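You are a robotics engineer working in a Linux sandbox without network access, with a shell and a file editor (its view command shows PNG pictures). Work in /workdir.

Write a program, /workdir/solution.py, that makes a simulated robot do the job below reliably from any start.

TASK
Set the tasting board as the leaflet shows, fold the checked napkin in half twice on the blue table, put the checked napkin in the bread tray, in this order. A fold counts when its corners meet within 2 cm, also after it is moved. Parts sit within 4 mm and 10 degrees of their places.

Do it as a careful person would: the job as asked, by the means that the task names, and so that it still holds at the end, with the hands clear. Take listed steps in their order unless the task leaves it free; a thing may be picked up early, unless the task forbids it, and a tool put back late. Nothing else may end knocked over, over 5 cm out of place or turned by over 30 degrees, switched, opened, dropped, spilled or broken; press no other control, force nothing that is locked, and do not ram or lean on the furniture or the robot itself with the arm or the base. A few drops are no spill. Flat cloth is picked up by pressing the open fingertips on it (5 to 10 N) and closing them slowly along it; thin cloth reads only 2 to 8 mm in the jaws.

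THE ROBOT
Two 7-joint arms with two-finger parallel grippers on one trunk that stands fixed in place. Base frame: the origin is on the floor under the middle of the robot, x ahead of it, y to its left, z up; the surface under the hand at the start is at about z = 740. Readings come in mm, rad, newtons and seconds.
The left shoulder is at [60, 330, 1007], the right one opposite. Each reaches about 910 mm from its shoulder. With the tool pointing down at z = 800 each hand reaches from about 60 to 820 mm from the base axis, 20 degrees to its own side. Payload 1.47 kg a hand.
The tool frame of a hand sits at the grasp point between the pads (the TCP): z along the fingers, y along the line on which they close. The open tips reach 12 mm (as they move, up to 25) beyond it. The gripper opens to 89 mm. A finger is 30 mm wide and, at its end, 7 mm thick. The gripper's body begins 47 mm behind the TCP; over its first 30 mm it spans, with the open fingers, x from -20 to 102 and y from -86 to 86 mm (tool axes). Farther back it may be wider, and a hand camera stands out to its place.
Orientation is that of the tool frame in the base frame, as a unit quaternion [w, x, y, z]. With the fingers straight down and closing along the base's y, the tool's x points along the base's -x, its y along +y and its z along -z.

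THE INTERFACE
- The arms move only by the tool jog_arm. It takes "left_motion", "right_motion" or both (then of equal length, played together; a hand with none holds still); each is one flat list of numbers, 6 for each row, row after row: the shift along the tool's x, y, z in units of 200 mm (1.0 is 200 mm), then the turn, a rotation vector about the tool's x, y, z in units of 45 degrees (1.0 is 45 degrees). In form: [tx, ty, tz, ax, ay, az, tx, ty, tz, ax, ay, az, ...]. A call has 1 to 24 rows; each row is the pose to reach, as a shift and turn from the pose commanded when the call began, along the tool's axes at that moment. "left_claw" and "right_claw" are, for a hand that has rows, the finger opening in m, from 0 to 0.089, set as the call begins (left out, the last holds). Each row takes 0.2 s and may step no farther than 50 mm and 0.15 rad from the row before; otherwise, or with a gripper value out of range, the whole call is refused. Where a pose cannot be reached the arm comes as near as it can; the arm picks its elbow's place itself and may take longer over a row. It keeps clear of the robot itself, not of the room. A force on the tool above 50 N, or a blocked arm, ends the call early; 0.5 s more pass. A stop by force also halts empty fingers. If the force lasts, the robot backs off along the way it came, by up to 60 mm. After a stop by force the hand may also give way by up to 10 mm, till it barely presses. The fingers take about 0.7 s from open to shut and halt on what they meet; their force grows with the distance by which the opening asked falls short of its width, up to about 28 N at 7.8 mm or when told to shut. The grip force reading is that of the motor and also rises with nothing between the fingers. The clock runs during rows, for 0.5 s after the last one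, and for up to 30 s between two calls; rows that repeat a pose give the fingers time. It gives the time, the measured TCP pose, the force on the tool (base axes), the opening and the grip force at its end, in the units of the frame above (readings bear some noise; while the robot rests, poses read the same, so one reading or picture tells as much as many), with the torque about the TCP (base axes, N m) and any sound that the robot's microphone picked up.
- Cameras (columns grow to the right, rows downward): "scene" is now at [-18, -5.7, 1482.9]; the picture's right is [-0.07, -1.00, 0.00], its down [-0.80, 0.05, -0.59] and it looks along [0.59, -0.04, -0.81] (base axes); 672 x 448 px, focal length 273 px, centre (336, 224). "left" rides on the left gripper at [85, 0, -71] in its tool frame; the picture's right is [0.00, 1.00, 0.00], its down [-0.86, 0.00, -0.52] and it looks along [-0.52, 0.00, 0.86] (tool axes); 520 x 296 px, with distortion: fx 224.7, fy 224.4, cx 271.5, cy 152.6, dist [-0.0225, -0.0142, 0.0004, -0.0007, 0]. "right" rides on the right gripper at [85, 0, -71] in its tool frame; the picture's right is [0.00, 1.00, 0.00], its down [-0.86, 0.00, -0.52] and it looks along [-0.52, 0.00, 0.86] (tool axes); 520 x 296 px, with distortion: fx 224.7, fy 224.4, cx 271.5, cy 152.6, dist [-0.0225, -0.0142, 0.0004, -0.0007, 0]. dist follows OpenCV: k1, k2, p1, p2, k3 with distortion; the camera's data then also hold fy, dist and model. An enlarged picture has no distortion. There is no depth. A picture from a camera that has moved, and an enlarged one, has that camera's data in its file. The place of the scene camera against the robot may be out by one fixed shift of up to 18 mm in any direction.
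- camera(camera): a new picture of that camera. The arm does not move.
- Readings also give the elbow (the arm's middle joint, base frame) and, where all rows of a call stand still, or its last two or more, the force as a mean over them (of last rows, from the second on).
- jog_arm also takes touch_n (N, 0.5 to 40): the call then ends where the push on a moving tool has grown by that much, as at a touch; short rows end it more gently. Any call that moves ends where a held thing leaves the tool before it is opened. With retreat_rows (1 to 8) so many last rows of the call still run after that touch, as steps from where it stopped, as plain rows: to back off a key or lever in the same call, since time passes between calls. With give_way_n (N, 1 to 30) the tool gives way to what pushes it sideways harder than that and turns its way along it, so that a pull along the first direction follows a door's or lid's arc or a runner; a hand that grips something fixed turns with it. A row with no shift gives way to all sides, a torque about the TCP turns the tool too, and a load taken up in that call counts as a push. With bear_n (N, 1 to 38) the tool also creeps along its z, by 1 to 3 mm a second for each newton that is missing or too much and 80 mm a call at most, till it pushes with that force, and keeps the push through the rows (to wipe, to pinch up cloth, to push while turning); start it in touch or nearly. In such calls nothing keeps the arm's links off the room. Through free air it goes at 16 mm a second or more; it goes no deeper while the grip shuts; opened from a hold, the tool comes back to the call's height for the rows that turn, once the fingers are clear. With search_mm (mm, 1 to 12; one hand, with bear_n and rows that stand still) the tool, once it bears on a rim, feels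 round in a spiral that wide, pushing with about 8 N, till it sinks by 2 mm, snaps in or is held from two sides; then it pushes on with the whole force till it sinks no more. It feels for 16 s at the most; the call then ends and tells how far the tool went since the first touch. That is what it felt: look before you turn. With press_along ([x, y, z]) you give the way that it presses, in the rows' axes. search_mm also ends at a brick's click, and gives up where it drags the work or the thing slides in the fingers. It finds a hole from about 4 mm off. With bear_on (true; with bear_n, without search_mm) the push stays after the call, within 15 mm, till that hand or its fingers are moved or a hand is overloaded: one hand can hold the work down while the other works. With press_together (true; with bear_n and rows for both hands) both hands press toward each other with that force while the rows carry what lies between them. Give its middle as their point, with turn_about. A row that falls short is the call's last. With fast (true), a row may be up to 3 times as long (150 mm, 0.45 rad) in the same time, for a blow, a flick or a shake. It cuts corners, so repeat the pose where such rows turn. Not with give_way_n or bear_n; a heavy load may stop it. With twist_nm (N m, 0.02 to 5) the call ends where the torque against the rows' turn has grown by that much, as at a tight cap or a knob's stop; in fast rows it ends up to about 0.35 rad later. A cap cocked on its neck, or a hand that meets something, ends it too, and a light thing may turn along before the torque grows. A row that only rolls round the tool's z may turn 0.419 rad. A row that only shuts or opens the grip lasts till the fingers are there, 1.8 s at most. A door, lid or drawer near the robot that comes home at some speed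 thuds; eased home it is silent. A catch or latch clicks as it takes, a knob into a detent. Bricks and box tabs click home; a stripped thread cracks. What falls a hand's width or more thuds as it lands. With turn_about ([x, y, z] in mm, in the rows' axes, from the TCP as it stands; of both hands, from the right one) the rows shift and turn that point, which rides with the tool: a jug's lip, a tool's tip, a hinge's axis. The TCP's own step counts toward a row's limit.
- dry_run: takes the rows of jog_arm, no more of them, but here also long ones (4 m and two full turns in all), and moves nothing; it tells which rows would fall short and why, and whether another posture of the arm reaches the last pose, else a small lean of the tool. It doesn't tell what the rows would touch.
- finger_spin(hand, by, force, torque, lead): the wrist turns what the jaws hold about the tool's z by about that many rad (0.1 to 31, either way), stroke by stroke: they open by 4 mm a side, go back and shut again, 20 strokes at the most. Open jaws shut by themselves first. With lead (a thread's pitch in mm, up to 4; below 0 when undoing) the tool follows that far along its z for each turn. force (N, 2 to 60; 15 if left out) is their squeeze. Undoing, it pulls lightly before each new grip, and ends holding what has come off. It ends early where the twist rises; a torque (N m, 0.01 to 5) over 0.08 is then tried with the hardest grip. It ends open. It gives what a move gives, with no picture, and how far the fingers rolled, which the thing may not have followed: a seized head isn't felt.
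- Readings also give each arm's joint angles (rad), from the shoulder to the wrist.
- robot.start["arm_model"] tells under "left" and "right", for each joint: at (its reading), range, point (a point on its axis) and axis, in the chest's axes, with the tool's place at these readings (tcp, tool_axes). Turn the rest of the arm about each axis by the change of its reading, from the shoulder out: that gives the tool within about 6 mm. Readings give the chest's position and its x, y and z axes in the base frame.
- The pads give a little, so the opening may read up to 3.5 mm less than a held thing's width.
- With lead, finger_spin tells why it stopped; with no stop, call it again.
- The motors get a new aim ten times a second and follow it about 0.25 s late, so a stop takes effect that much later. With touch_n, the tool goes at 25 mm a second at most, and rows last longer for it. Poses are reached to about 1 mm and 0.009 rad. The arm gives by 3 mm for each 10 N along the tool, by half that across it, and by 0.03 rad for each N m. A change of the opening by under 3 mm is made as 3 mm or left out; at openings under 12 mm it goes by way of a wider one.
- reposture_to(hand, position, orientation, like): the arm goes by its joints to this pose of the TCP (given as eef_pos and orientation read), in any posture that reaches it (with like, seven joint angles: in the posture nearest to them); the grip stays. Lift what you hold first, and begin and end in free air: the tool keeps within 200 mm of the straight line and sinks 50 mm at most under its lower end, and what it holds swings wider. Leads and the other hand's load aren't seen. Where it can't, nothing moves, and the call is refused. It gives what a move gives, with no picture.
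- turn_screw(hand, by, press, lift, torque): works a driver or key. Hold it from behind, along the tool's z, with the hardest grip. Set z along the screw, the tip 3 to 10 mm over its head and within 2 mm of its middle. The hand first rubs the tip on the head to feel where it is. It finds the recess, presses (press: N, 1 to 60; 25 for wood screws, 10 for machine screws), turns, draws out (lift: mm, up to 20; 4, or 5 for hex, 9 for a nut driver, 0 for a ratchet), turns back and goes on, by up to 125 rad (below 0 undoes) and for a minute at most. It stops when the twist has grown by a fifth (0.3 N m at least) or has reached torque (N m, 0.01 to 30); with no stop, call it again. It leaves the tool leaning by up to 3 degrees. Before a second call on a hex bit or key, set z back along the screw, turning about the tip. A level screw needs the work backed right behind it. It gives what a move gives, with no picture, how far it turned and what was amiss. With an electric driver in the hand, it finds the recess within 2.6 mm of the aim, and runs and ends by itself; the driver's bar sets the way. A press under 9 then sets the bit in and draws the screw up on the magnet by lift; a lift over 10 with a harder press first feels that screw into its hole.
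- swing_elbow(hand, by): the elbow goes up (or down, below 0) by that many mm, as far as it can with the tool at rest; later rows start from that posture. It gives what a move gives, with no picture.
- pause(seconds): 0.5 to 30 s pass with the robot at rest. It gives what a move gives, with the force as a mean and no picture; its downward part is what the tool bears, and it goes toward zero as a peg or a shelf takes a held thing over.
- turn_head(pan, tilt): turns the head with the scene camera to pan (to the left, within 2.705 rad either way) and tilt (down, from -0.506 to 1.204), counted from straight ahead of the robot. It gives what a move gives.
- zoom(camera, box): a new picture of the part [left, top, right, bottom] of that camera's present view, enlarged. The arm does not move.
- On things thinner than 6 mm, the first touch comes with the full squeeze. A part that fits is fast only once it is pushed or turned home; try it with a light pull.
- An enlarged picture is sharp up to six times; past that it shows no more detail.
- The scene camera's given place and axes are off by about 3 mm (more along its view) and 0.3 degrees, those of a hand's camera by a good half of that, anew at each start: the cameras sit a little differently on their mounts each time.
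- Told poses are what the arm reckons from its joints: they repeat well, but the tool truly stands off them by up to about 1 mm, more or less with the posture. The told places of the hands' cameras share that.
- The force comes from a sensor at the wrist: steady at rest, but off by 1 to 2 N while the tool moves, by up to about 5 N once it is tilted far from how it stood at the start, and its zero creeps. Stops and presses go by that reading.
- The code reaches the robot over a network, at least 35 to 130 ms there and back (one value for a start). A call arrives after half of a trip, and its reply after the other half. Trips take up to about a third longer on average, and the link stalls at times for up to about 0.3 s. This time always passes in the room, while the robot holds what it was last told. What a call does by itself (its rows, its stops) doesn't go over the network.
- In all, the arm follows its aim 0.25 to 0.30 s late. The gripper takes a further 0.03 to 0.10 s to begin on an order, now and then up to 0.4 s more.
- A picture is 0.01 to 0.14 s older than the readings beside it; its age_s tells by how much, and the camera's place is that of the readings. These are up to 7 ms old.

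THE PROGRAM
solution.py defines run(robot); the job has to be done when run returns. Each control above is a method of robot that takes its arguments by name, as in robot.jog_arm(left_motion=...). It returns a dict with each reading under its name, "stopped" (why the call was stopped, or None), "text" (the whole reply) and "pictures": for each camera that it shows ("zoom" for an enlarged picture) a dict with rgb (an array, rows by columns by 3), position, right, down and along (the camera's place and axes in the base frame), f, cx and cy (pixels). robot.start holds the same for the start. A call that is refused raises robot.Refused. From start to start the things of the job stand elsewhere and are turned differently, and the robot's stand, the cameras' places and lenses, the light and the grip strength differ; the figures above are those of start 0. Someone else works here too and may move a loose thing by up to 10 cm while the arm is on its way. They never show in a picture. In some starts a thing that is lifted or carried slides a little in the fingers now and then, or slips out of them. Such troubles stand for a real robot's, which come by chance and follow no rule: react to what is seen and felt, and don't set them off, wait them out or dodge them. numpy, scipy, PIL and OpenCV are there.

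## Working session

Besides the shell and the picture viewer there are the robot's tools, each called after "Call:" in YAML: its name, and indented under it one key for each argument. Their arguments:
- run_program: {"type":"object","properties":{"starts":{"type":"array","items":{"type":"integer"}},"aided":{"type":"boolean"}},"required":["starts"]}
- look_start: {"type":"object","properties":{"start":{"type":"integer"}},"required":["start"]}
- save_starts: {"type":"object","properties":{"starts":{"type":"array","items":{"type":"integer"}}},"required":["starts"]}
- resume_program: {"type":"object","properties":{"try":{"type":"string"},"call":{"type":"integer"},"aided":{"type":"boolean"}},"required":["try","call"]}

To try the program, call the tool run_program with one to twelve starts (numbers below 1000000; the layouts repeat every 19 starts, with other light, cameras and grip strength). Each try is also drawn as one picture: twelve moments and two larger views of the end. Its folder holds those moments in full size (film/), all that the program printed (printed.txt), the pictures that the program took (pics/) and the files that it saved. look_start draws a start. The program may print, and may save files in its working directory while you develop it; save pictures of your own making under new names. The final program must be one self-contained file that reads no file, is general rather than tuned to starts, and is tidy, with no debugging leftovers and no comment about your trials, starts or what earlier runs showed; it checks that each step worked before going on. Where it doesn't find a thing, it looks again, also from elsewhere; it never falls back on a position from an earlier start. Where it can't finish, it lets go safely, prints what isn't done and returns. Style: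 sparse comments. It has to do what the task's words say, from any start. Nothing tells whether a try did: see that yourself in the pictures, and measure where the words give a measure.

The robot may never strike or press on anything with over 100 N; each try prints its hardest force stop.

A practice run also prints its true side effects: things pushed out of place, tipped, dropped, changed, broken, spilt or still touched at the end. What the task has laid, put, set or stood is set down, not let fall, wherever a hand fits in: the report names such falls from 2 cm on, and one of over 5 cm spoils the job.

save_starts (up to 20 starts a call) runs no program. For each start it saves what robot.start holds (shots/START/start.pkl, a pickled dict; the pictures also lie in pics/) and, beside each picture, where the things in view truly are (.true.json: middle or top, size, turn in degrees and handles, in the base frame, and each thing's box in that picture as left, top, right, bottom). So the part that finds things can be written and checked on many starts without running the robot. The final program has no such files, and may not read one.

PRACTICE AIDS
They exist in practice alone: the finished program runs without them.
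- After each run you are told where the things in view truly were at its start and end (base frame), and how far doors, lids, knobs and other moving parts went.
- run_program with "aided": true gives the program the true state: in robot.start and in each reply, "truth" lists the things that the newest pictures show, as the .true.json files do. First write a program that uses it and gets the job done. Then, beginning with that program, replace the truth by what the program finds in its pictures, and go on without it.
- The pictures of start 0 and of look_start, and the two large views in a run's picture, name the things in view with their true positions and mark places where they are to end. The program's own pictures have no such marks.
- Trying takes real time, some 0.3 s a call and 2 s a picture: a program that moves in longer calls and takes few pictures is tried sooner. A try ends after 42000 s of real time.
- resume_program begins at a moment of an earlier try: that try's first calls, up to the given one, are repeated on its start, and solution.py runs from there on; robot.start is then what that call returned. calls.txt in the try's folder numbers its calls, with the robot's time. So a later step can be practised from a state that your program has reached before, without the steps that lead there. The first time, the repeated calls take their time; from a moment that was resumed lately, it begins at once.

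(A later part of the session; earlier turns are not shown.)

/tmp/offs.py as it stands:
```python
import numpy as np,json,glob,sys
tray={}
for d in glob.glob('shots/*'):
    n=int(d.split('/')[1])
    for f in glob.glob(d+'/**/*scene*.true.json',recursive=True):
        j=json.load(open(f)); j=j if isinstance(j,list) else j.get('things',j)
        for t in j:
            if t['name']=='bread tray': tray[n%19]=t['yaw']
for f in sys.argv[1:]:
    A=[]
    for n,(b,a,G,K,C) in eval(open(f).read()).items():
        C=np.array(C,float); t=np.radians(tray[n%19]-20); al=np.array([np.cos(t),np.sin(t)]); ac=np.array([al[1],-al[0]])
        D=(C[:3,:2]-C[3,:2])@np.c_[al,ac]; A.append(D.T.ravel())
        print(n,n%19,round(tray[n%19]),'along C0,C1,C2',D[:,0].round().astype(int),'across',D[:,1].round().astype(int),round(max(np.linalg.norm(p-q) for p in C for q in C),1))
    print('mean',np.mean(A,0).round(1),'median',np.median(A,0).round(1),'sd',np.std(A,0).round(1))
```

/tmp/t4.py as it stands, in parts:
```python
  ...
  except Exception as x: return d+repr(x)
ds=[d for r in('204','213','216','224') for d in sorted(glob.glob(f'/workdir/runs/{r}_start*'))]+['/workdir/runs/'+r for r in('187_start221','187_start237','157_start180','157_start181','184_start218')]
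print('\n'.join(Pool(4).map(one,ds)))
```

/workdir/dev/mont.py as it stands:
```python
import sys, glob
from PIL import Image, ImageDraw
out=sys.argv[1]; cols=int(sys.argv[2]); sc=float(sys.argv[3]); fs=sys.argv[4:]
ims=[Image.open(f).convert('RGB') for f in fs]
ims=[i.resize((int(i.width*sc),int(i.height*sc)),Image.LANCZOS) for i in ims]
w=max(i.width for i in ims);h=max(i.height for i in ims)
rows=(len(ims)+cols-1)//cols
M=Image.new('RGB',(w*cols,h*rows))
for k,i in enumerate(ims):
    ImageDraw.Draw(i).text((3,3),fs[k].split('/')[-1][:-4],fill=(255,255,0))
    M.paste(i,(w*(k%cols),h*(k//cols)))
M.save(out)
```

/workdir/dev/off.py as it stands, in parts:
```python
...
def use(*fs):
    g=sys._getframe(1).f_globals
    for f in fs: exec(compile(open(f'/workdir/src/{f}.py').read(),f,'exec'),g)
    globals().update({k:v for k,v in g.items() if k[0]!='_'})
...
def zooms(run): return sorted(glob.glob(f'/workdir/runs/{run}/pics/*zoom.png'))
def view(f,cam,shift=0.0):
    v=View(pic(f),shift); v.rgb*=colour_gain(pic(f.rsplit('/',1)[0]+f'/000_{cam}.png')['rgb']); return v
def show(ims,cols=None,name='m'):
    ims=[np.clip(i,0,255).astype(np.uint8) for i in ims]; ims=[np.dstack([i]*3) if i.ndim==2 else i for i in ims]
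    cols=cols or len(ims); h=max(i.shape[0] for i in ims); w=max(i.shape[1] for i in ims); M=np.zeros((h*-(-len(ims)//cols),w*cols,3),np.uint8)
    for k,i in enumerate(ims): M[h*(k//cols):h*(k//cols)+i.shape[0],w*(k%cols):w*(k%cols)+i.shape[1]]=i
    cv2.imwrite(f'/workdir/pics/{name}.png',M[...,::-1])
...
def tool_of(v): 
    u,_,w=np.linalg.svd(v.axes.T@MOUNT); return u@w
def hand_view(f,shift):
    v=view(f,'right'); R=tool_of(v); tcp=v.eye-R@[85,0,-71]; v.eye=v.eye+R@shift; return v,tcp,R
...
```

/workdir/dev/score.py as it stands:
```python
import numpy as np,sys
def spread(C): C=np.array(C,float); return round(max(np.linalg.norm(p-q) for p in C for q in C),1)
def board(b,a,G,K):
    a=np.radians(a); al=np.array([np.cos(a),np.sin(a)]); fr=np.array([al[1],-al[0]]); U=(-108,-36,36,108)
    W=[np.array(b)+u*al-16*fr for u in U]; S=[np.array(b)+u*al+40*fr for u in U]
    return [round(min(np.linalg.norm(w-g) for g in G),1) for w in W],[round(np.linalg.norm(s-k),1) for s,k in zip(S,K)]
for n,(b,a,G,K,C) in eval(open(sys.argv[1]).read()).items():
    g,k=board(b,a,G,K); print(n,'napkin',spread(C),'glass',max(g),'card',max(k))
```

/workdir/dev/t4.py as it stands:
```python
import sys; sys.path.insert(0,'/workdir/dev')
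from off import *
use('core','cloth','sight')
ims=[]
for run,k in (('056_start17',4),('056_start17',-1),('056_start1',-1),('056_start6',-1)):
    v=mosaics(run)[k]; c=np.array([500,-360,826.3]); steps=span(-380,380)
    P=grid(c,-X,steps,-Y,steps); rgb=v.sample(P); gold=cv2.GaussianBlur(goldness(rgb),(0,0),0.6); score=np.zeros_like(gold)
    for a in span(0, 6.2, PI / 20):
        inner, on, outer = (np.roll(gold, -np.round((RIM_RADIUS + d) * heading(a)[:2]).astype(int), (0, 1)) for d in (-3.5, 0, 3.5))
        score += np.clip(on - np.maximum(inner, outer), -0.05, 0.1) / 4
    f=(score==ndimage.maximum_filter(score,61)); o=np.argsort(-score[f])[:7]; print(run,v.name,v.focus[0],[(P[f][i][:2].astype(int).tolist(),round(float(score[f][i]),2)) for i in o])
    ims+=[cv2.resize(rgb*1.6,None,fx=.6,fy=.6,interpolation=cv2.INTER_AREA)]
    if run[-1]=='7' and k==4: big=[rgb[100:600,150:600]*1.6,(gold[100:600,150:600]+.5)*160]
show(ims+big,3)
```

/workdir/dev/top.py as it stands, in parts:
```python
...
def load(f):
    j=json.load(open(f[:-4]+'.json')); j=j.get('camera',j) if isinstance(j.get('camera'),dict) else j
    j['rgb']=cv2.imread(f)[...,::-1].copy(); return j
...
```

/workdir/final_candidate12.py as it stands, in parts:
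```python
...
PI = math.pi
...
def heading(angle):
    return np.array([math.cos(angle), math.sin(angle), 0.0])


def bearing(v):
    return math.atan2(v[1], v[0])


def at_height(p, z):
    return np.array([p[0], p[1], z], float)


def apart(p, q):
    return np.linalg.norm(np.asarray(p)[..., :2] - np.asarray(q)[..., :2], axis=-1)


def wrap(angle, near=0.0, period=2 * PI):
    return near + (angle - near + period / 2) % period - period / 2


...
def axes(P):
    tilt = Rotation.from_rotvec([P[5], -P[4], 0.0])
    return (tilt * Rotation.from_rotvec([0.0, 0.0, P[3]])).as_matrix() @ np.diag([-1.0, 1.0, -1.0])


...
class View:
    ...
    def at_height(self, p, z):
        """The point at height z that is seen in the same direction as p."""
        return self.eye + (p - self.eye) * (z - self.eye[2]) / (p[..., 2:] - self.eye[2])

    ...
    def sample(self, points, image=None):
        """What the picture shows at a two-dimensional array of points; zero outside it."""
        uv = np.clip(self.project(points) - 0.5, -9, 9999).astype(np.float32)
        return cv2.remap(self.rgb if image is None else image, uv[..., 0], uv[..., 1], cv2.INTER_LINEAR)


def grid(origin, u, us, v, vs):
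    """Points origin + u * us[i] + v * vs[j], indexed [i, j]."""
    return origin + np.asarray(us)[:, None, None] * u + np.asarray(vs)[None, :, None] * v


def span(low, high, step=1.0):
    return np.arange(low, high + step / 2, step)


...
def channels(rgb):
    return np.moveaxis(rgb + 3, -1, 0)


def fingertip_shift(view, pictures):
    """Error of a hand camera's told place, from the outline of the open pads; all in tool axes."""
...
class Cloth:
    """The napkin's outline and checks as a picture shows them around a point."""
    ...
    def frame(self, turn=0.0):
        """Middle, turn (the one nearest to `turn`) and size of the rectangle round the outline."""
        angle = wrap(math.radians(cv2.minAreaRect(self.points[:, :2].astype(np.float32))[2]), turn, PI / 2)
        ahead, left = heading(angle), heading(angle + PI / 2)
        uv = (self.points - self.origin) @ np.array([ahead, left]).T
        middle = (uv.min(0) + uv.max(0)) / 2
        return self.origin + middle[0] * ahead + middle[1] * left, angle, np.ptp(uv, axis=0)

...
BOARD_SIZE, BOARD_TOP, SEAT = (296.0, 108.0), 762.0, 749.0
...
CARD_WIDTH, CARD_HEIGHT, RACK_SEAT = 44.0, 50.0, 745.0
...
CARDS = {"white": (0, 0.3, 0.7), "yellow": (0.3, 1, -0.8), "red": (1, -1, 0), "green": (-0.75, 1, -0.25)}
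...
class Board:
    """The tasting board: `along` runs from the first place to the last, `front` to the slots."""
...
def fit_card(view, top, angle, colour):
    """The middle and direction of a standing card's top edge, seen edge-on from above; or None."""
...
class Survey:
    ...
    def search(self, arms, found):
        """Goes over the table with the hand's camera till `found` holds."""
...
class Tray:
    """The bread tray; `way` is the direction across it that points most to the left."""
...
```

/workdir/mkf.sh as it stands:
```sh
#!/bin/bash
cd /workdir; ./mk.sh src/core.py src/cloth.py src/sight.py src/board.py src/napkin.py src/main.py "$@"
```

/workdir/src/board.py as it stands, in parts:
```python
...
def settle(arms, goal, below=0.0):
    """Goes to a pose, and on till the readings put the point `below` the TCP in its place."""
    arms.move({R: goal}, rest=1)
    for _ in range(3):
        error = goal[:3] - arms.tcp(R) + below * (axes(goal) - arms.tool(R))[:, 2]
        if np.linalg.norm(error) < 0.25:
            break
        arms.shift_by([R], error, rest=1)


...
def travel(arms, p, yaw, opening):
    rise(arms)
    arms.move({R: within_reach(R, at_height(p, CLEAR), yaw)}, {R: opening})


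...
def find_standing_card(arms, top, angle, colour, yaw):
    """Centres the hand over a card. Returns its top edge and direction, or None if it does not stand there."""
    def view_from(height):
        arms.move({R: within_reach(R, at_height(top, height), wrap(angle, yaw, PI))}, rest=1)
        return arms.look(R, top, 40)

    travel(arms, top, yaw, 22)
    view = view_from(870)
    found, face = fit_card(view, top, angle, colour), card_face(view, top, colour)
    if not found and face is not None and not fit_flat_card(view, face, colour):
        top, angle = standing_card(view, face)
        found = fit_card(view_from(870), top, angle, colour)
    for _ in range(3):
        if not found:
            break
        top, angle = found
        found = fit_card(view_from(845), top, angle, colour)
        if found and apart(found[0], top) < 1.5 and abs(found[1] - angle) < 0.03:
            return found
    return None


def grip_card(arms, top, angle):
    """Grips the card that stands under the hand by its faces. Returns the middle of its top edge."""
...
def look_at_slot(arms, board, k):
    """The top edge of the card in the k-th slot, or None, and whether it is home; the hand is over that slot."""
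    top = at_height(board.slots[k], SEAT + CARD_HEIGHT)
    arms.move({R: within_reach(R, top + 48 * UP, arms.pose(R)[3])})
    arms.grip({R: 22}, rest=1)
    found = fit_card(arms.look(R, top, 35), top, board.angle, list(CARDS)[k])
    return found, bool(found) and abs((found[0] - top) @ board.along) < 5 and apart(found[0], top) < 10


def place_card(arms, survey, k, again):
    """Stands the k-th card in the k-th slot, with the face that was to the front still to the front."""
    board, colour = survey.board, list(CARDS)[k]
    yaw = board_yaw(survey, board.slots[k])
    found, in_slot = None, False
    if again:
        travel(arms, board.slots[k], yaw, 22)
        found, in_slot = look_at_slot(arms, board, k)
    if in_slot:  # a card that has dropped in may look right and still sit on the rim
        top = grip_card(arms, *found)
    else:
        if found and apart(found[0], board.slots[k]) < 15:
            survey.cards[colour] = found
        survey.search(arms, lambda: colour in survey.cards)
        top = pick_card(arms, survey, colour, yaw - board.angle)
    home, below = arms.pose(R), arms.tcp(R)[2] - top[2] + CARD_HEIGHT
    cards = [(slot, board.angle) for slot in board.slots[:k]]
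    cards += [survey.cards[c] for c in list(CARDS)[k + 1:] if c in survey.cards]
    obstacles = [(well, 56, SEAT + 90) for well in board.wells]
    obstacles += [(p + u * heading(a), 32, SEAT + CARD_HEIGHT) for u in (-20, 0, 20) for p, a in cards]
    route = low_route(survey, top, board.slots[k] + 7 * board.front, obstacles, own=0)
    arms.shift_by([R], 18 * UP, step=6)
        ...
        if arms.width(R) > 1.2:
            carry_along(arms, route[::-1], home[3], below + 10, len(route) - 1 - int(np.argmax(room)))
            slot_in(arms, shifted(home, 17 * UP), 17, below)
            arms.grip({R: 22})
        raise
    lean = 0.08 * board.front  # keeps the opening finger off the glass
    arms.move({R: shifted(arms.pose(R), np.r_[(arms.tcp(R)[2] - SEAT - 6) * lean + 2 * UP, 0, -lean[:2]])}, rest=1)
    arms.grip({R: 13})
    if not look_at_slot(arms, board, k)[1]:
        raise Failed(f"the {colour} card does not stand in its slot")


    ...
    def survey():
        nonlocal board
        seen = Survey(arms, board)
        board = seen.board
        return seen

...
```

```bash
cd /workdir && cat > /tmp/r227.txt <<'E'
{323:((652,-415),-76,[(642,-305),(659,-376),(693,-516),(676,-445)],[(586,-320),(603,-390),(620,-460),(636,-529)],[[644,248,747],[637,253,749],[645,259,755],[647,257,746]]),
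324:((581,-243),-89,[(597,-206),(594,-133),(598,-277),(601,-351)],[(537,-136),(538,-207),(540,-280),(542,-351)],[[490,364,747],[482,367,748],[486,374,752],[492,373,746]]),
325:((658,-468),-83,[(661,-358),(669,-431),(678,-502),(686,-573)],[(603,-365),(612,-436),(620,-509),(629,-580)],[[652,188,747],[648,194,748],[650,194,757],[652,193,746]]),
327:((598,-326),-107,[(625,-295),(646,-226),(604,-366),(584,-432)],[(590,-210),(569,-278),(548,-347),(527,-417)],[[571,346,747],[568,351,750],[574,357,756],[573,357,746]]),
328:((687,-381),-92,[(705,-346),(700,-488),(707,-273),(703,-417)],[(648,-272),(646,-343),(644,-416),(642,-488)],[[633,226,747],[624,228,748],[634,237,755],[636,234,746]]),
329:((534,-565),-7,[(572,-553),(644,-564),(430,-534),(502,-543)],[(422,-593),(494,-602),(566,-609),(637,-620)],[[566,255,748],[567,258,748],[570,261,751],[568,268,746]]),
330:((686,-249),-87,[(696,-140),(700,-211),(708,-356),(705,-284)],[(638,-143),(642,-215),(646,-287),(650,-359)],[[517,333,747],[516,338,748],[522,344,754],[520,341,746]]),
331:((628,-309),-86,[(642,-271),(653,-414),(647,-342),(637,-198)],[(578,-204),(584,-276),(589,-348),(595,-419)],[[625,291,747],[628,297,748],[630,304,754],[629,301,746]]),
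332:((586,-340),85,[(580,-231),(572,-304),(566,-374),(560,-445)],[(618,-450),(624,-380),(630,-307),(637,-236)],[[535,345,747],[528,348,748],[534,354,755],[535,356,746]]),
333:((665,-297),-101,[(701,-193),(674,-335),(688,-265),(660,-407)],[(644,-183),(630,-253),(617,-324),(603,-395)],[[490,371,747],[484,377,748],[491,379,749],[492,378,746]]),
334:((639,-420),-88,[(651,-310),(653,-383),(657,-455),(659,-526)],[(593,-314),(595,-385),(598,-458),(601,-528)],[[594,229,747],[583,230,748],[590,237,755],[606,242,746]])}
E
python dev/score.py /tmp/r227.txt; python /tmp/offs.py /tmp/r227.txt; sed -i "s/('204','213','216','224')/('227',)/" /tmp/t4.py; PYTHONPATH=dev:$PYTHONPATH python /tmp/t4.py | head -12; grep -n "zoom" runs/227_start326/calls.txt | sed -n '50,200p' | cut -d: -f2 | tr '\n' ';'; ls runs/227_start326/pics/*.png | wc -l; sed -n '/^def stands_out/,/^def card_face/p;/^def fit_card/,/^def [a-z_]*(/p' src/sight.py | head -90
```

```text
323 napkin 13.6 glass 1.5 card 3.3
324 napkin 11.9 glass 2.1 card 2.5
325 napkin 11.8 glass 1.1 card 2.7
327 napkin 14.5 glass 3.0 card 2.3
328 napkin 15.2 glass 1.7 card 2.8
329 napkin 13.3 glass 2.5 card 2.2
330 napkin 14.0 glass 1.2 card 2.4
331 napkin 15.6 glass 2.2 card 2.6
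332 napkin 12.1 glass 1.7 card 1.9
333 napkin 8.5 glass 1.1 card 2.8
334 napkin 26.0 glass 1.5 card 2.8
323 0 -98 along C0,C1,C2 [ 9  8 -1] across [-2  7  3] 13.6
324 1 -92 along C0,C1,C2 [9 9 1] across [-2  7  6] 11.9
325 2 -116 along C0,C1,C2 [3 2 1] across [-4  3  2] 11.8
327 4 -75 along C0,C1,C2 [11  6  0] across [ 1  4 -1] 14.5
328 5 -102 along C0,C1,C2 [ 8 11 -1] across [-2  7  3] 15.2
329 6 -83 along C0,C1,C2 [13 10  6] across [-1 -1 -4] 13.3
330 7 -105 along C0,C1,C2 [ 8  5 -4] across [-2  2  0] 14.0
331 8 -87 along C0,C1,C2 [11  4 -3] across [1 0 0] 15.6
332 9 -82 along C0,C1,C2 [11  9  2] across [-2  5  1] 12.1
333 10 -110 along C0,C1,C2 [7 6 0] across [-3  5  1] 8.5
334 11 -78 along C0,C1,C2 [15 15  7] across [10 21 15] 26.0
mean [ 9.6  7.9  0.8 -0.4  5.5  2.4] median [ 9.4  8.2 -0.1 -1.6  5.2  1.4] sd [2.9 3.5 3.3 3.6 5.6 4.7]
323          dir 54.6 ph [63.3 89.1] bite 32.5
324          dir 52.4 ph [66.4 94.1] bite 36.4
325          dir 51.0 ph [38.5 70.2] bite 40.4
/workdir/runs/227_start326Failed("the napkin's edge is not where it was")
327          dir 55.0 ph [64.2 90.4] bite 33.9
328          dir 51.3 ph [37.7 95.4] bite 38.0
329          dir 49.3 ph [38.9 68.7] bite 39.9
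330          dir 51.8 ph [66.2 93.2] bite 36.2
331          dir 50.9 ph [62.9 90.4] bite 33.3
332          dir 49.5 ph [65.3 93.8] bite 35.7
333          dir 52.0 ph [63.9 91.8] bite 34.2
334          dir 52.7 ph [65.9 93. ] bite 36.0
218 281.1 s zoom;244 309.3 s zoom;249 316.9 s zoom;250 317.0 s zoom;251 317.1 s zoom;252 317.1 s zoom;257 323.9 s zoom;261 331.5 s zoom;263 332.6 s zoom;265 333.6 s zoom;267 334.8 s zoom;271 340.3 s zoom;281 355.9 s zoom;282 356.0 s zoom;283 356.0 s zoom;284 356.1 s zoom;289 362.9 s zoom;293 370.5 s zoom;295 371.8 s zoom;297 372.8 s zoom;299 373.9 s zoom;303 379.2 s zoom;313 394.9 s zoom;314 395.0 s zoom;315 395.1 s zoom;316 395.1 s zoom;321 403.4 s zoom;325 411.1 s zoom;327 412.1 s zoom;329 413.2 s zoom;331 414.3 s zoom;335 419.8 s zoom;345 435.2 s zoom;346 435.2 s zoom;347 435.3 s zoom;348 435.4 s zoom;353 443.6 s zoom;357 451.4 s zoom;359 452.5 s zoom;361 453.6 s zoom;363 454.6 s zoom;367 459.9 s zoom;110
def stands_out(view, top, angle, colour):
    """Whether a narrow stripe of the card's colour, which sheen may have paled, runs through `top`."""
    rgb = np.median(view.sample(grid(top, heading(angle), span(-12, 12), heading(angle + PI / 2), [0, -8, 8])), 0)
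    level, shades = np.log(rgb + 6) @ CARDS[colour], np.array([rgb[0], 2 * rgb[0] - rgb[0].min()])
    return level[0] > level[1:].max() + 0.2 and has_colour(shades, colour).any()


def fit_card(view, top, angle, colour):
def fit_card(view, top, angle, colour):
    """The middle and direction of a standing card's top edge, seen edge-on from above; or None."""
    """The middle and direction of a standing card's top edge, seen edge-on from above; or None."""
    def level(along, across):
    def level(along, across):
        points = grid(top, heading(away), along, heading(away + PI / 2), across)
        points = grid(top, heading(away), along, heading(away + PI / 2), across)
        return np.log(view.sample(points) + 6) @ CARDS[colour]
        return np.log(view.sample(points) + 6) @ CARDS[colour]


    away, fall = wrap(angle, bearing(top - view.eye), PI), -np.array(CARDS[colour])
    away, fall = wrap(angle, bearing(top - view.eye), PI), -np.array(CARDS[colour])
    sides = [([u, s * 1.5, 0], s * Y, fall) for s in (-1, 1) for u in span(-16, 14, 2)]
    sides = [([u, s * 1.5, 0], s * Y, fall) for s in (-1, 1) for u in span(-16, 14, 2)]
    end = [([CARD_WIDTH / 2, v, 0], X, fall) for v in span(-0.8, 0.8, 0.2)]
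    end = [([CARD_WIDTH / 2, v, 0], X, fall) for v in span(-0.8, 0.8, 0.2)]
    across = ndimage.gaussian_filter1d(level(span(-12, 8), span(-15, 15, 0.5)).mean(0), 2)
    across = ndimage.gaussian_filter1d(level(span(-12, 8), span(-15, 15, 0.5)).mean(0), 2)
    top = top + (peak(across) / 2 - 15) * heading(away + PI / 2)
    top = top + (peak(across) / 2 - 15) * heading(away + PI / 2)
    top, away, _ = fit_edges(view, top, away, sides, (3,), 1.2)
    top, away, _ = fit_edges(view, top, away, sides, (3,), 1.2)
    along = level(span(0, 45, 0.5), span(-0.5, 0.5, 0.5)).mean(1)
    along = level(span(0, 45, 0.5), span(-0.5, 0.5, 0.5)).mean(1)
    top = top + (np.argmax(along < np.median(along[:16]) - 0.25) / 2 - CARD_WIDTH / 2) * heading(away)
    top = top + (np.argmax(along < np.median(along[:16]) - 0.25) / 2 - CARD_WIDTH / 2) * heading(away)
    top, away, on_edges = fit_edges(view, top, away, sides + end, (2.5, 2), 1.2)
    top, away, on_edges = fit_edges(view, top, away, sides + end, (2.5, 2), 1.2)
    return (top, wrap(away, angle, PI)) if len(on_edges) >= 24 and stands_out(view, top, away, colour) else None
    return (top, wrap(away, angle, PI)) if len(on_edges) >= 24 and stands_out(view, top, away, colour) else None




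def card_face(view, near, colour):
def card_face(view, near, colour):
```

```bash
cd /workdir && python - <<'E'
import glob,subprocess
d='runs/227_start326'
Z=iter(sorted(f for f in glob.glob(d+'/pics/*.png') if '/000_' not in f)); M={}
for l in open(d+'/calls.txt'):
    w=l.split()
    if w[-1] in('zoom','camera'): M[int(w[0])]=next(Z)
fs=[M[k] for k in (244,257,261,263,265,267)]; print(fs); print([(k,v[-12:]) for k,v in M.items() if 190<k<245])
subprocess.run(['python','dev/mont.py','/tmp/m.png','3','0.9']+fs)
fs=[]
for run in ('227_start334','216_start302'):
    Z=sorted(glob.glob(f'/workdir/runs/{run}/pics/*zoom.png')); fs+=[Z[-2],Z[-1]]
subprocess.run(['python','dev/mont.py','/tmp/m2.png','2','0.9']+fs)
E
sed -n '/^def has_colour/,/^$/p;/^CARDS/,+2p;/^def fit_edges/,/^def [a-z_]*(/p' src/sight.py | uniq
```

```text
['runs/227_start326/pics/279_zoom.png', 'runs/227_start326/pics/293_zoom.png', 'runs/227_start326/pics/297_zoom.png', 'runs/227_start326/pics/299_zoom.png', 'runs/227_start326/pics/301_zoom.png', 'runs/227_start326/pics/303_zoom.png']
[(191, '221_zoom.png'), (196, '227_zoom.png'), (198, '229_zoom.png'), (211, '44_right.png'), (218, '251_zoom.png'), (244, '279_zoom.png')]
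CARDS = {"white": (0, 0.3, 0.7), "yellow": (0.3, 1, -0.8), "red": (1, -1, 0), "green": (-0.75, 1, -0.25)}

def has_colour(rgb, colour):
    r, g, b = channels(rgb)
    if colour == "white":
        return (r < 1.14 * g) & (b > 0.79 * g) & (b < 1.12 * g) & (g > 72)
    if colour == "yellow":
        return (b < 0.47 * g) & (r > g) & (r < 1.42 * g) & (g > 50)
    if colour == "red":
        return (r > 1.8 * g) & (r > 50)
    return (g > 1.1 * r) & (g > 1.2 * b)

def fit_edges(view, centre, angle, marks, reaches, play=0.5):
    """Shifts and turns a model till its marks lie on edges; also returns the normals of those that do.

    A mark is a point, its outward normal and the mix of log colours that rises across it.
    """
    points, normals, mixes = (np.array(m, float) for m in zip(*marks))
    for reach in reaches:
        turn = Rotation.from_rotvec(angle * UP)
        p, n, steps = turn.apply(points), turn.apply(normals), span(-reach, reach, 0.2)
        colours = np.log(view.sample(centre + p[:, None] + steps[:, None] * n[:, None]) + 6)
        rise = ndimage.gaussian_filter1d((colours * mixes[:, None]).sum(2), 3, axis=1, order=1)
        clear = (rise.max(1) > 0.015) & view.sees(centre + p, 4)
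        if clear.sum() < 12:
            return centre, angle, n[:0]
        found = np.array([peak(r) for r in rise]) * 0.2 - reach
        change, good = robust_solve(np.c_[n[:, :2], np.cross(p, n)[:, 2]][clear], found[clear], play)
        centre, angle = centre + [*change[:2], 0], angle + change[2]
    return centre, angle, n[clear][good]

def outline_marks(view, centre, angle, size):
```

View /tmp/m.png

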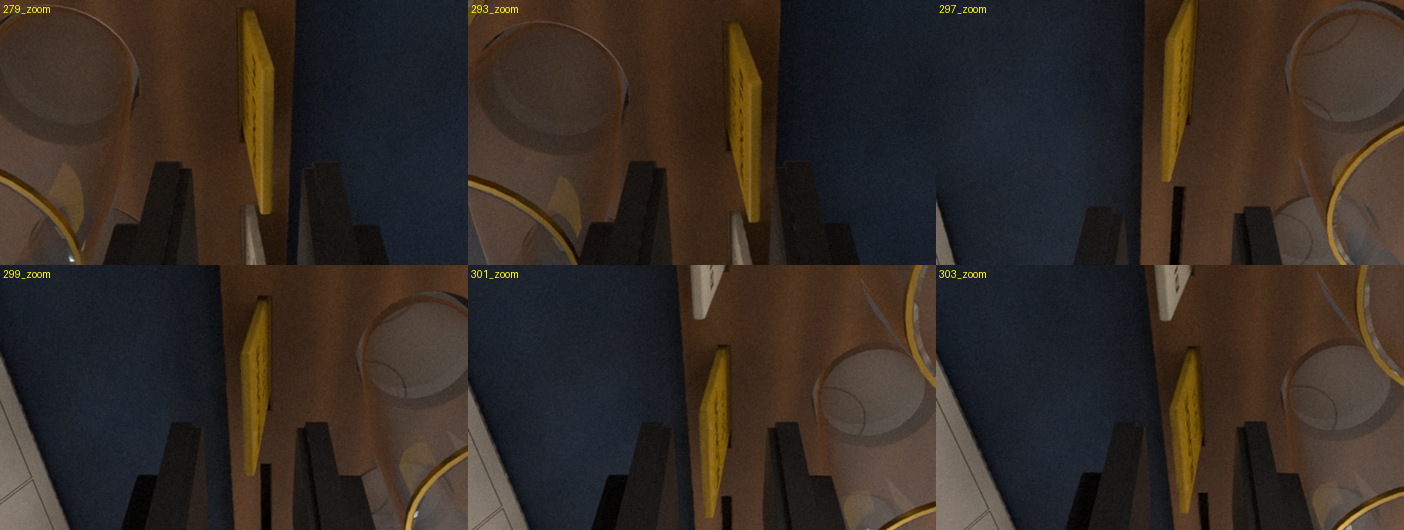

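View /tmp/m2.png

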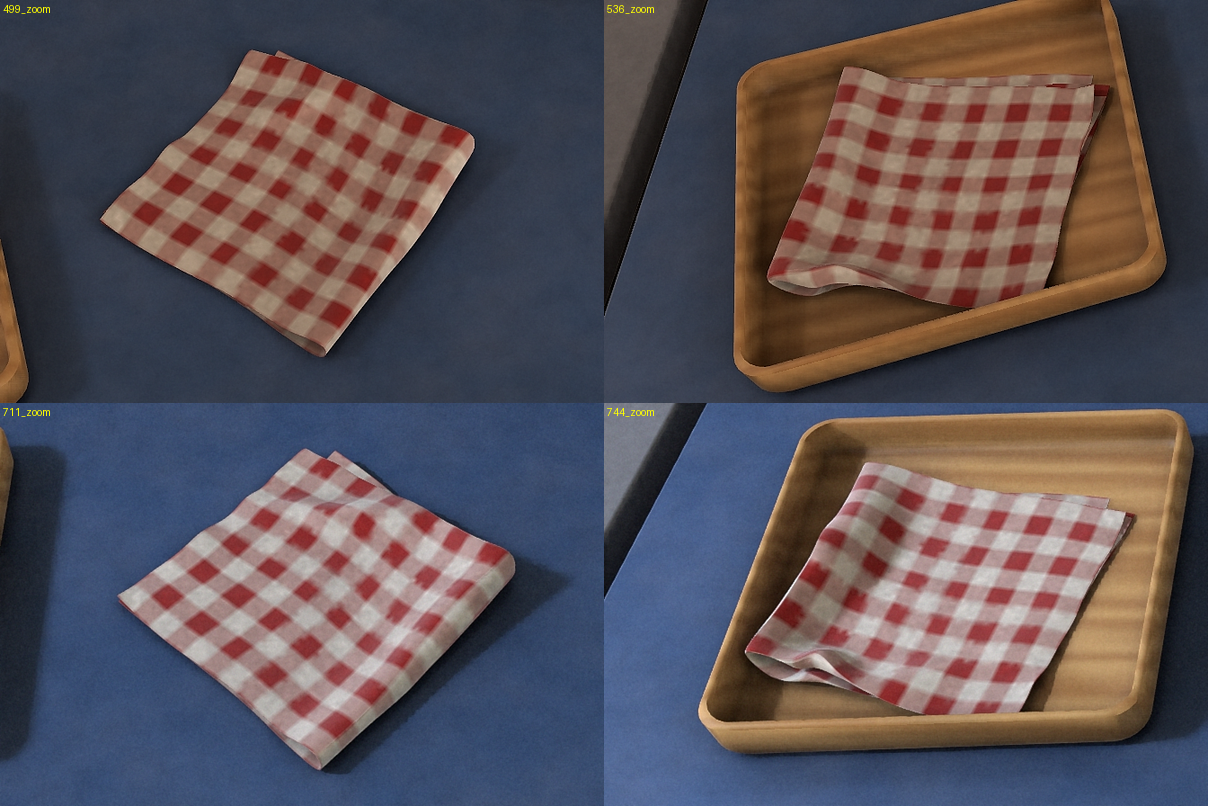

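```bash
cd /workdir && cat > /tmp/t5.py <<'E'
from off import *
use('core','cloth','sight')
from multiprocessing import Pool
D={}
for r in (213,216,224,227):
    for n,v in eval(open(f'/tmp/r{r}.txt').read()).items(): D[f'{r}_start{n}']=v[:2]
D['227_start326']=((560,-363),84)
def one(run):
    d='/workdir/runs/'+run; c,a=D[run]; b=Board(np.r_[c,BOARD_TOP],math.radians(a)); out=[]
    Rs=sorted(glob.glob(d+'/pics/*right.png')); v=view(Rs[0],'right'); T=tool_of(v); v.eye=np.array([85.,0,-71]); v.axes=v.axes@T
    sh,share=fingertip_shift(v,[view(f,'right').rgb for f in Rs[:2]])
    for f in zooms(run):
        j=json.load(open(f[:-4]+'.json'))
        if abs(j['position'][2]-(SEAT+CARD_HEIGHT+48+71))>1.3: continue
        v,tcp,Rm=hand_view(f,sh)
        for k in range(4):
            if apart(tcp,b.slots[k])<6:
                top=at_height(tcp,SEAT+CARD_HEIGHT); r=fit_card(v,top,b.angle,list(CARDS)[k])
                out.append((run,f[-12:-9],k,r and (round((r[0]-top)@b.along,1),round((r[0]-top)@b.front,1),round(math.degrees(r[1]-b.angle),1))))
    return out
A=[o for r in Pool(4).map(one,list(D)) for o in r]
print(len(A)); 
for o in A:
    if not o[3] or abs(o[3][0])>3 or abs(o[3][1])>6.5 or abs(o[3][2])>4: print(o)
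V=np.array([o[3] for o in A if o[3]]); print(np.percentile(V,[5,50,95],axis=0))
E
time PYTHONPATH=dev:$PYTHONPATH python /tmp/t5.py | sed 's/np.float64//g'
```

```text
145
('213_start287', '344', 3, ((-3.8), (5.2), 0.3))
('213_start289', '193', 0, ((-3.5), (2.5), 0.2))
('213_start289', '324', 3, ((-3.9), (2.9), 0.5))
('213_start290', '322', 1, ((-3.7), (3.0), 0.4))
('213_start290', '381', 2, ((-3.2), (4.4), -0.4))
('213_start291', '247', 1, ((3.1), (1.3), 4.9))
('213_start291', '342', 3, ((3.3), (2.8), -2.1))
('213_start292', '341', 3, None)
('213_start292', '493', 3, None)
('213_start293', '241', 1, ((-3.1), (3.6), 0.3))
('213_start293', '285', 2, ((-4.1), (4.2), 0.0))
('213_start293', '328', 3, ((-3.5), (3.4), 0.3))
('213_start294', '277', 1, ((2.4), (1.6), 4.9))
('213_start295', '196', 0, ((-3.4), (3.2), 0.4))
('213_start296', '241', 1, ((-3.3), (1.8), -4.1))
('213_start297', '200', 0, ((2.5), (1.9), 5.2))
('213_start297', '327', 2, ((3.5), (3.4), -0.5))
('213_start297', '372', 3, ((3.4), (4.6), -1.1))
('213_start298', '367', 3, ((3.8), (-0.8), -0.1))
('216_start300', '212', 0, ((-4.1), (3.5), 0.0))
('216_start300', '264', 1, ((-3.5), (4.4), 1.0))
('216_start300', '354', 3, ((-4.2), (3.4), 0.3))
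('216_start301', '243', 1, ((-3.0), (1.1), -7.2))
('216_start302', '201', 0, ((0.1), (7.4), 3.5))
('216_start304', '199', 0, None)
('216_start305', '208', 0, ((-3.1), (3.0), 0.4))
('216_start305', '345', 3, ((-3.1), (2.7), -0.0))
('216_start306', '258', 0, ((-3.1), (3.9), -0.5))
('216_start306', '291', 1, None)
('216_start307', '199', 0, ((3.0), (1.7), 5.7))
('216_start308', '260', 1, ((5.0), (1.2), 3.1))
('216_start308', '315', 2, ((5.4), (4.3), 0.3))
('216_start308', '361', 3, ((-3.5), (3.8), 0.5))
('216_start310', '198', 0, ((3.1), (3.1), -0.8))
('224_start311', '193', 0, ((-3.7), (3.1), 0.3))
('224_start311', '239', 1, ((-3.2), (1.9), -2.5))
('224_start311', '412', 2, None)
('224_start311', '443', 2, None)
('224_start312', '241', 1, ((-3.1), (3.2), 1.0))
('224_start312', '329', 3, ((-3.8), (2.1), 0.6))
('224_start314', '331', 3, ((-3.4), (2.8), 0.4))
('224_start315', '247', 1, ((-3.4), (2.1), -3.1))
('224_start315', '347', 3, ((-3.1), (2.7), 0.3))
('224_start316', '258', 1, ((3.2), (1.0), 5.3))
('224_start318', '322', 3, ((-3.2), (3.0), 0.5))
('224_start319', '317', 1, ((-3.5), (4.5), 0.6))
('224_start319', '401', 3, ((-3.6), (3.6), 0.7))
('224_start320', '210', 0, ((-3.3), (2.9), 0.0))
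('224_start320', '296', 2, ((3.9), (3.5), -0.2))
('224_start321', '341', 2, None)
('224_start322', '239', 1, ((-4.1), (3.2), 0.7))
('224_start322', '280', 2, ((-3.1), (2.4), 0.4))
('224_start322', '324', 3, ((-3.7), (2.3), 0.4))
('227_start323', '242', 1, ((-3.3), (2.0), -4.1))
('227_start324', '199', 0, ((-3.1), (2.0), -0.0))
('227_start324', '244', 1, ((-3.4), (2.9), 1.5))
('227_start325', '194', 0, None)
('227_start325', '233', 0, ((-3.6), (3.7), 0.2))
('227_start325', '277', 1, ((-3.3), (2.8), 0.2))
('227_start325', '363', 3, ((-3.5), (2.9), -0.2))
('227_start327', '196', 0, ((-3.1), (2.8), 0.3))
('227_start327', '240', 1, ((-3.5), (3.1), 1.4))
('227_start328', '254', 1, ((-4.4), (2.9), 1.2))
('227_start329', '202', 0, ((3.4), (4.5), -0.3))
('227_start329', '313', 2, ((3.7), (1.5), -0.8))
('227_start330', '237', 1, ((-3.1), (1.7), -3.7))
('227_start330', '279', 2, ((-4.2), (5.0), -0.2))
('227_start330', '323', 3, ((-3.6), (3.1), -0.4))
('227_start332', '352', 3, ((-3.1), (4.3), 0.2))
('227_start333', '246', 0, ((-3.1), (3.1), 0.2))
('227_start333', '349', 2, ((-3.8), (2.6), 0.2))
('227_start333', '393', 3, ((-3.2), (2.9), 0.6))
('227_start334', '208', 0, None)
('227_start334', '406', 3, None)
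('227_start334', '443', 3, ((-4.2), (3.2), 0.3))
('227_start326', '216', 0, ((3.3), (1.7), 4.7))
('227_start326', '279', 1, ((3.3), (1.9), 5.3))
('227_start326', '293', 1, ((10.3), (4.4), 2.8))
('227_start326', '327', 1, ((9.0), (4.6), 3.0))
[[-3.96  1.1  -1.61]
 [-2.7   3.1   0.4 ]
 [ 3.56  4.6   3.93]]
real	0m5.866s
user	0m9.773s
sys	0m0.596s
```

```bash
cd /workdir && python - <<'E'
p='src/board.py'; s=open(p).read()
s=s.replace('"""The top edge of the card in the k-th slot, or None, and whether it is home; the hand is over that slot."""','"""The top edge of the card that stands at the k-th slot, or None; the hand is over that slot."""')
s=s.replace("    return found, bool(found) and abs((found[0] - top) @ board.along) < 5 and apart(found[0], top) < 10\n","    return found if found and apart(found[0], top) < 15 else None\n")
old=s[s.index("    found, in_slot = None, False"):s.index("        survey.search(arms, lambda: colour in survey.cards)")]
s=s.replace(old,'''    if again:
        travel(arms, board.slots[k], yaw, 22)
    found = again and look_at_slot(arms, board, k)
    if found:  # a card that has dropped in may look right and still sit on the rim
        top = grip_card(arms, *found)
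    else:
''')
s=s.replace("if not look_at_slot(arms, board, k)[1]:","if not look_at_slot(arms, board, k):")
s=s.replace('''    for _ in range(3):
        if not found:
            break
        top, angle = found''','''    for allowed in (1.5, 1.5, 4):
        if not found:
            break
        top, angle = found''').replace("apart(found[0], top) < 1.5 and abs(found[1] - angle) < 0.03:","apart(found[0], top) < allowed and abs(found[1] - angle) < 0.02 * allowed:")
open(p,'w').write(s)
E
diff src_bak28/board.py src/board.py
cat > /tmp/t6.py <<'E'
from off import *
use('core','cloth','sight')
ims=[]
for run,t in (('227_start334',(525,330)),('216_start302',(592,406)),('224_start315',(525,330)),('227_start327',(501,437))):
    S=sorted(glob.glob(f'/workdir/runs/{run}/pics/*scene.png'))
    for f in (S[-5],S[-4],S[-3],S[-1]):
        v=view(f,'scene'); P=grid(np.r_[t[0]-30,t[1]-150,750],X,span(-230,230,1.7)[::-1],Y,span(-310,310,1.7)[::-1]); im=v.sample(P); ims.append(im*200/np.percentile(im,99))
show(ims,4)
E
PYTHONPATH=dev:$PYTHONPATH python /tmp/t6.py
```

```text
403c403
<     for _ in range(3):
---
>     for allowed in (1.5, 1.5, 4):
408c408
<         if found and apart(found[0], top) < 1.5 and abs(found[1] - angle) < 0.03:
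---
>         if found and apart(found[0], top) < allowed and abs(found[1] - angle) < 0.02 * allowed:
482c482
<     """The top edge of the card in the k-th slot, or None, and whether it is home; the hand is over that slot."""
---
>     """The top edge of the card that stands at the k-th slot, or None; the hand is over that slot."""
487c487
<     return found, bool(found) and abs((found[0] - top) @ board.along) < 5 and apart(found[0], top) < 10
---
>     return found if found and apart(found[0], top) < 15 else None
494d493
<     found, in_slot = None, False
497,498c496,497
<         found, in_slot = look_at_slot(arms, board, k)
<     if in_slot:  # a card that has dropped in may look right and still sit on the rim
---
>     found = again and look_at_slot(arms, board, k)
>     if found:  # a card that has dropped in may look right and still sit on the rim
501,502d499
<         if found and apart(found[0], board.slots[k]) < 15:
<             survey.cards[colour] = found
525c522
<     if not look_at_slot(arms, board, k)[1]:
---
>     if not look_at_slot(arms, board, k):
```

View /workdir/pics/m.png

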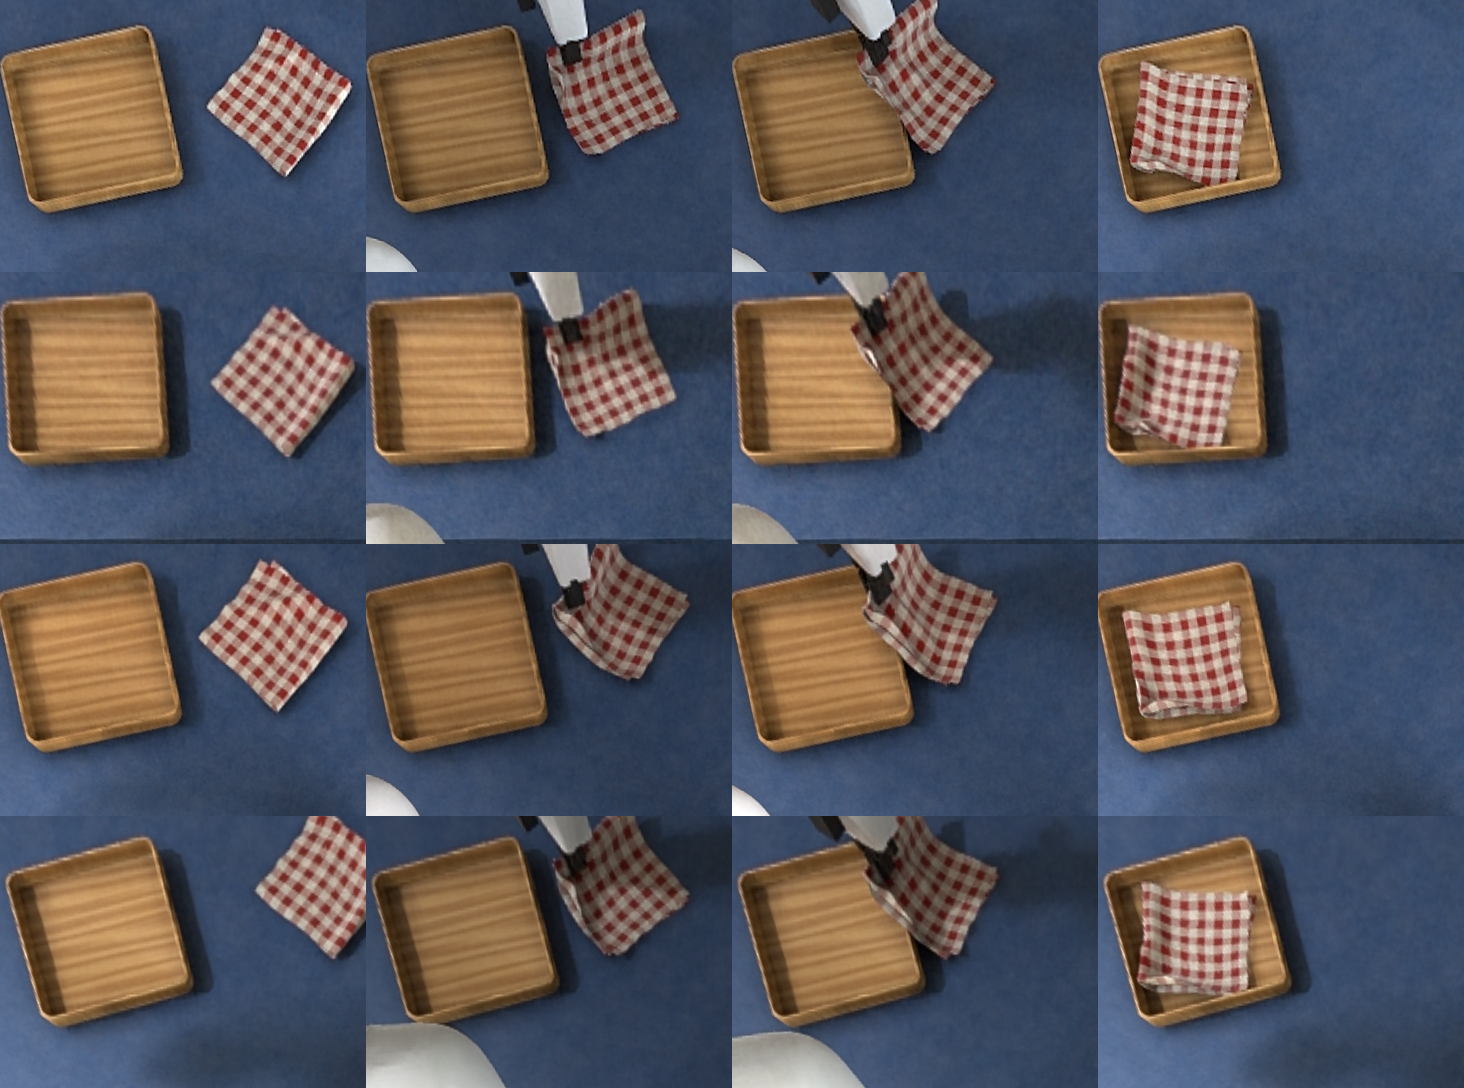

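```bash
cd /workdir; cat > /tmp/t7.py <<'E'
from off import *
use('core','cloth','sight','board','napkin')
from multiprocessing import Pool
D={}
for r in (213,216,224,227):
    for n,v in eval(open(f'/tmp/r{r}.txt').read()).items(): D[f'{r}_start{n}']=v[4]
def pat(v,c):
    P=grid(c.origin,X,span(-c.radius,c.radius,c.step),Y,span(-c.radius,c.radius,c.step)); r,g,b=channels(v.sample(P)); I=np.log((r+6)/(g+6))
    gx,gy=(ndimage.gaussian_filter(I,1.2,order=o) for o in((1,0),(0,1))); m=ndimage.binary_erosion(c.mask,iterations=5)&(P[...,1]<np.median(c.points[:,1]))
    z=(gx+1j*gy)[m]; return np.angle((z**4/np.abs(z)**2).sum())/4
def one(run):
  try:
    S=sorted(glob.glob(f'/workdir/runs/{run}/pics/*scene.png')); v=view(S[-5],'scene'); t=Tray(v); w=bearing(t.way); o=[]
    c=Cloth(v,[520,100,749],600,2.0); m0=c.frame()[0]-t.centre
    for f in (S[-4],S[-3]):
        v=view(f,'scene'); c=Cloth(v,at_height(t.centre-280*t.way,749),200,2.0); m=c.points.mean(0)-t.centre
        o+=[math.degrees(wrap(pat(v,c)-w,-0.9,PI/2)),m@t.way,m@t.side]
    C=np.array(D[run],float); a=w-PI-0.35; d=(C[:3]-C[3])@np.c_[heading(a),heading(a-PI/2)]
    sl='slip' if 'left the tool' in open(f'/workdir/runs/{run}/printed.txt').read() else ''
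    return o[0],f"{run[-3:]} L{int(run[-3:])%19:2d} start {m0@t.way:.0f},{m0@t.side:.0f} rim {np.round(o[:3]).astype(int)} over {np.round(o[3:]).astype(int)} acr {d[:,1].round().astype(int)} = {max(np.linalg.norm(p-q) for p in C for q in C):.0f} {sl}"
  except Exception as e: return 0,run+repr(e)
print('\n'.join(s for _,s in sorted(Pool(4).map(one,list(D)))))
E
PYTHONPATH=dev:$PYTHONPATH python /tmp/t7.py
```

```text
330 L 7 start -332,-201 rim [ -93 -273  -57] over [ -24 -161  -43] acr [-2  2  0] = 14 
292 L 7 start -340,-202 rim [ -92 -273  -65] over [ -26 -164  -51] acr [-4  2 -1] = 12 slip
293 L 8 start -349,3 rim [ -91 -272  -33] over [ -78 -178  -53] acr [-1  4  2] = 14 
305 L 1 start -364,-116 rim [ -90 -279  -53] over [ -37 -174  -48] acr [ 0 -3 -3] = 15 
323 L 0 start -311,-34 rim [ -90 -266  -46] over [ -74 -175  -55] acr [-2  7  3] = 14 
332 L 9 start -386,-46 rim [ -87 -272  -32] over [ -76 -174  -42] acr [-2  5  1] = 12 
304 L 0 start -311,-32 rim [ -84 -267  -44] over [ -76 -178  -49] acr [ 0 -1 -5] = 22 slip
333 L10 start -340,-257 rim [ -79 -260  -64] over [ -16 -164  -44] acr [-3  6  1] = 9 slip
310 L 6 start -309,-50 rim [ -78 -272  -32] over [ -84 -177  -48] acr [ -3  -7 -10] = 17 
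309 L 5 start -302,-35 rim [ -77 -283  -47] over [ -72 -173  -50] acr [-1  2  1] = 12 
321 L17 start -332,4 rim [ -76 -288  -49] over [ -75 -188  -54] acr [-4 -3 -6] = 16 slip
334 L11 start -315,26 rim [ -76 -260  -11] over [ -52 -181  -45] acr [10 21 15] = 26 slip
287 L 2 start -284,-56 rim [ -75 -261  -50] over [ -65 -160  -43] acr [-4  3  1] = 12 
296 L11 start -314,34 rim [ -75 -262   -2] over [ -46 -181  -42] acr [ 0  0 -1] = 18 
295 L10 start -337,-258 rim [ -73 -266  -66] over [ -49 -161  -46] acr [-3  1  0] = 13 
325 L 2 start -282,-62 rim [ -70 -270  -55] over [ -69 -168  -47] acr [-4  3  2] = 12 slip
328 L 5 start -300,-42 rim [ -68 -265  -48] over [ -46 -174  -46] acr [-2  7  3] = 15 
288 L 3 start -352,-82 rim [ -63 -275  -43] over [ -65 -179  -38] acr [ 0 -2 -4] = 18 
331 L 8 start -350,2 rim [ -63 -274  -24] over [ -48 -175  -52] acr [1 0 0] = 16 
297 L12 start -373,-116 rim [ -62 -271  -47] over [ -68 -169  -45] acr [-3  1 -2] = 13 
317 L13 start -307,-74 rim [ -60 -270  -66] over [ -65 -168  -56] acr [ 0 -3 -5] = 13 
299 L14 start -376,-99 rim [ -57 -265  -57] over [ -65 -166  -54] acr [-1  2  1] = 15 
320 L16 start -376,-96 rim [ -56 -273  -62] over [ -60 -169  -53] acr [-2  1  0] = 13 
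306 L 2 start -279,-59 rim [ -55 -274  -59] over [ -54 -168  -52] acr [-7 -4 -4] = 20 slip
308 L 4 start -392,14 rim [ -51 -275  -26] over [ -47 -179  -46] acr [-1  4  3] = 14 
301 L16 start -374,-101 rim [ -50 -280  -71] over [ -58 -174  -59] acr [-3  4  0] = 13 
307 L 3 start -361,-82 rim [ -49 -289  -47] over [ -52 -187  -44] acr [-2  4  2] = 12 
324 L 1 start -362,-117 rim [ -45 -264  -61] over [ -55 -167  -52] acr [-1  7  6] = 12 
314 L10 start -338,-258 rim [ -44 -269  -84] over [ -47 -176  -62] acr [-2 -2 -5] = 20 
315 L11 start -308,19 rim [ -44 -288  -28] over [ -48 -192  -47] acr [-5 -1 -5] = 17 
294 L 9 start -393,-41 rim [ -44 -282  -39] over [ -45 -181  -48] acr [-3  3  2] = 14 
311 L 7 start -332,-207 rim [ -41 -264  -60] over [ -58 -167  -44] acr [-1 -1 -4] = 14 slip
290 L 5 start -305,-39 rim [ -40 -261  -46] over [ -35 -171  -49] acr [1 2 1] = 12 
289 L 4 start -391,13 rim [ -39 -270  -22] over [ -61 -183  -49] acr [-2  2  0] = 13 
298 L13 start -307,-66 rim [ -33 -266  -50] over [ -30 -165  -50] acr [-3  4  1] = 12 
291 L 6 start -309,-50 rim [ -33 -265  -33] over [ -29 -176  -41] acr [-2  3  3] = 10 
329 L 6 start -308,-58 rim [ -31 -282  -53] over [ -29 -180  -54] acr [-1 -1 -4] = 13 
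319 L15 start -348,7 rim [ -27 -273  -23] over [ -95 -175  -47] acr [2 4 2] = 13 
312 L 8 start -347,4 rim [ -24 -268  -27] over [ -66 -174  -53] acr [1 6 1] = 14 
302 L17 start -331,12 rim [ -21 -261  -13] over [ -88 -176  -45] acr [ 8 13 11] = 27 slip
303 L18 start -394,36 rim [ -18 -265  -24] over [ -81 -176  -55] acr [-1  4  2] = 10 
300 L15 start -352,11 rim [ -18 -271  -28] over [ -86 -180  -55] acr [-2  4  3] = 11 
318 L14 start -376,-96 rim [ -18 -275  -52] over [ -31 -171  -50] acr [0 3 1] = 11 
313 L 9 start -392,-43 rim [ -16 -271  -41] over [ -37 -180  -52] acr [0 1 0] = 13 
322 L18 start -395,28 rim [ -15 -267  -27] over [ -80 -169  -55] acr [-2  2  0] = 10 
327 L 4 start -390,9 rim [ -13 -266  -24] over [ -81 -182  -45] acr [ 1  4 -1] = 15 
316 L12 start -374,-121 rim [ -10 -274  -54] over [ -23 -171  -48] acr [-3  6  4] = 14 
```

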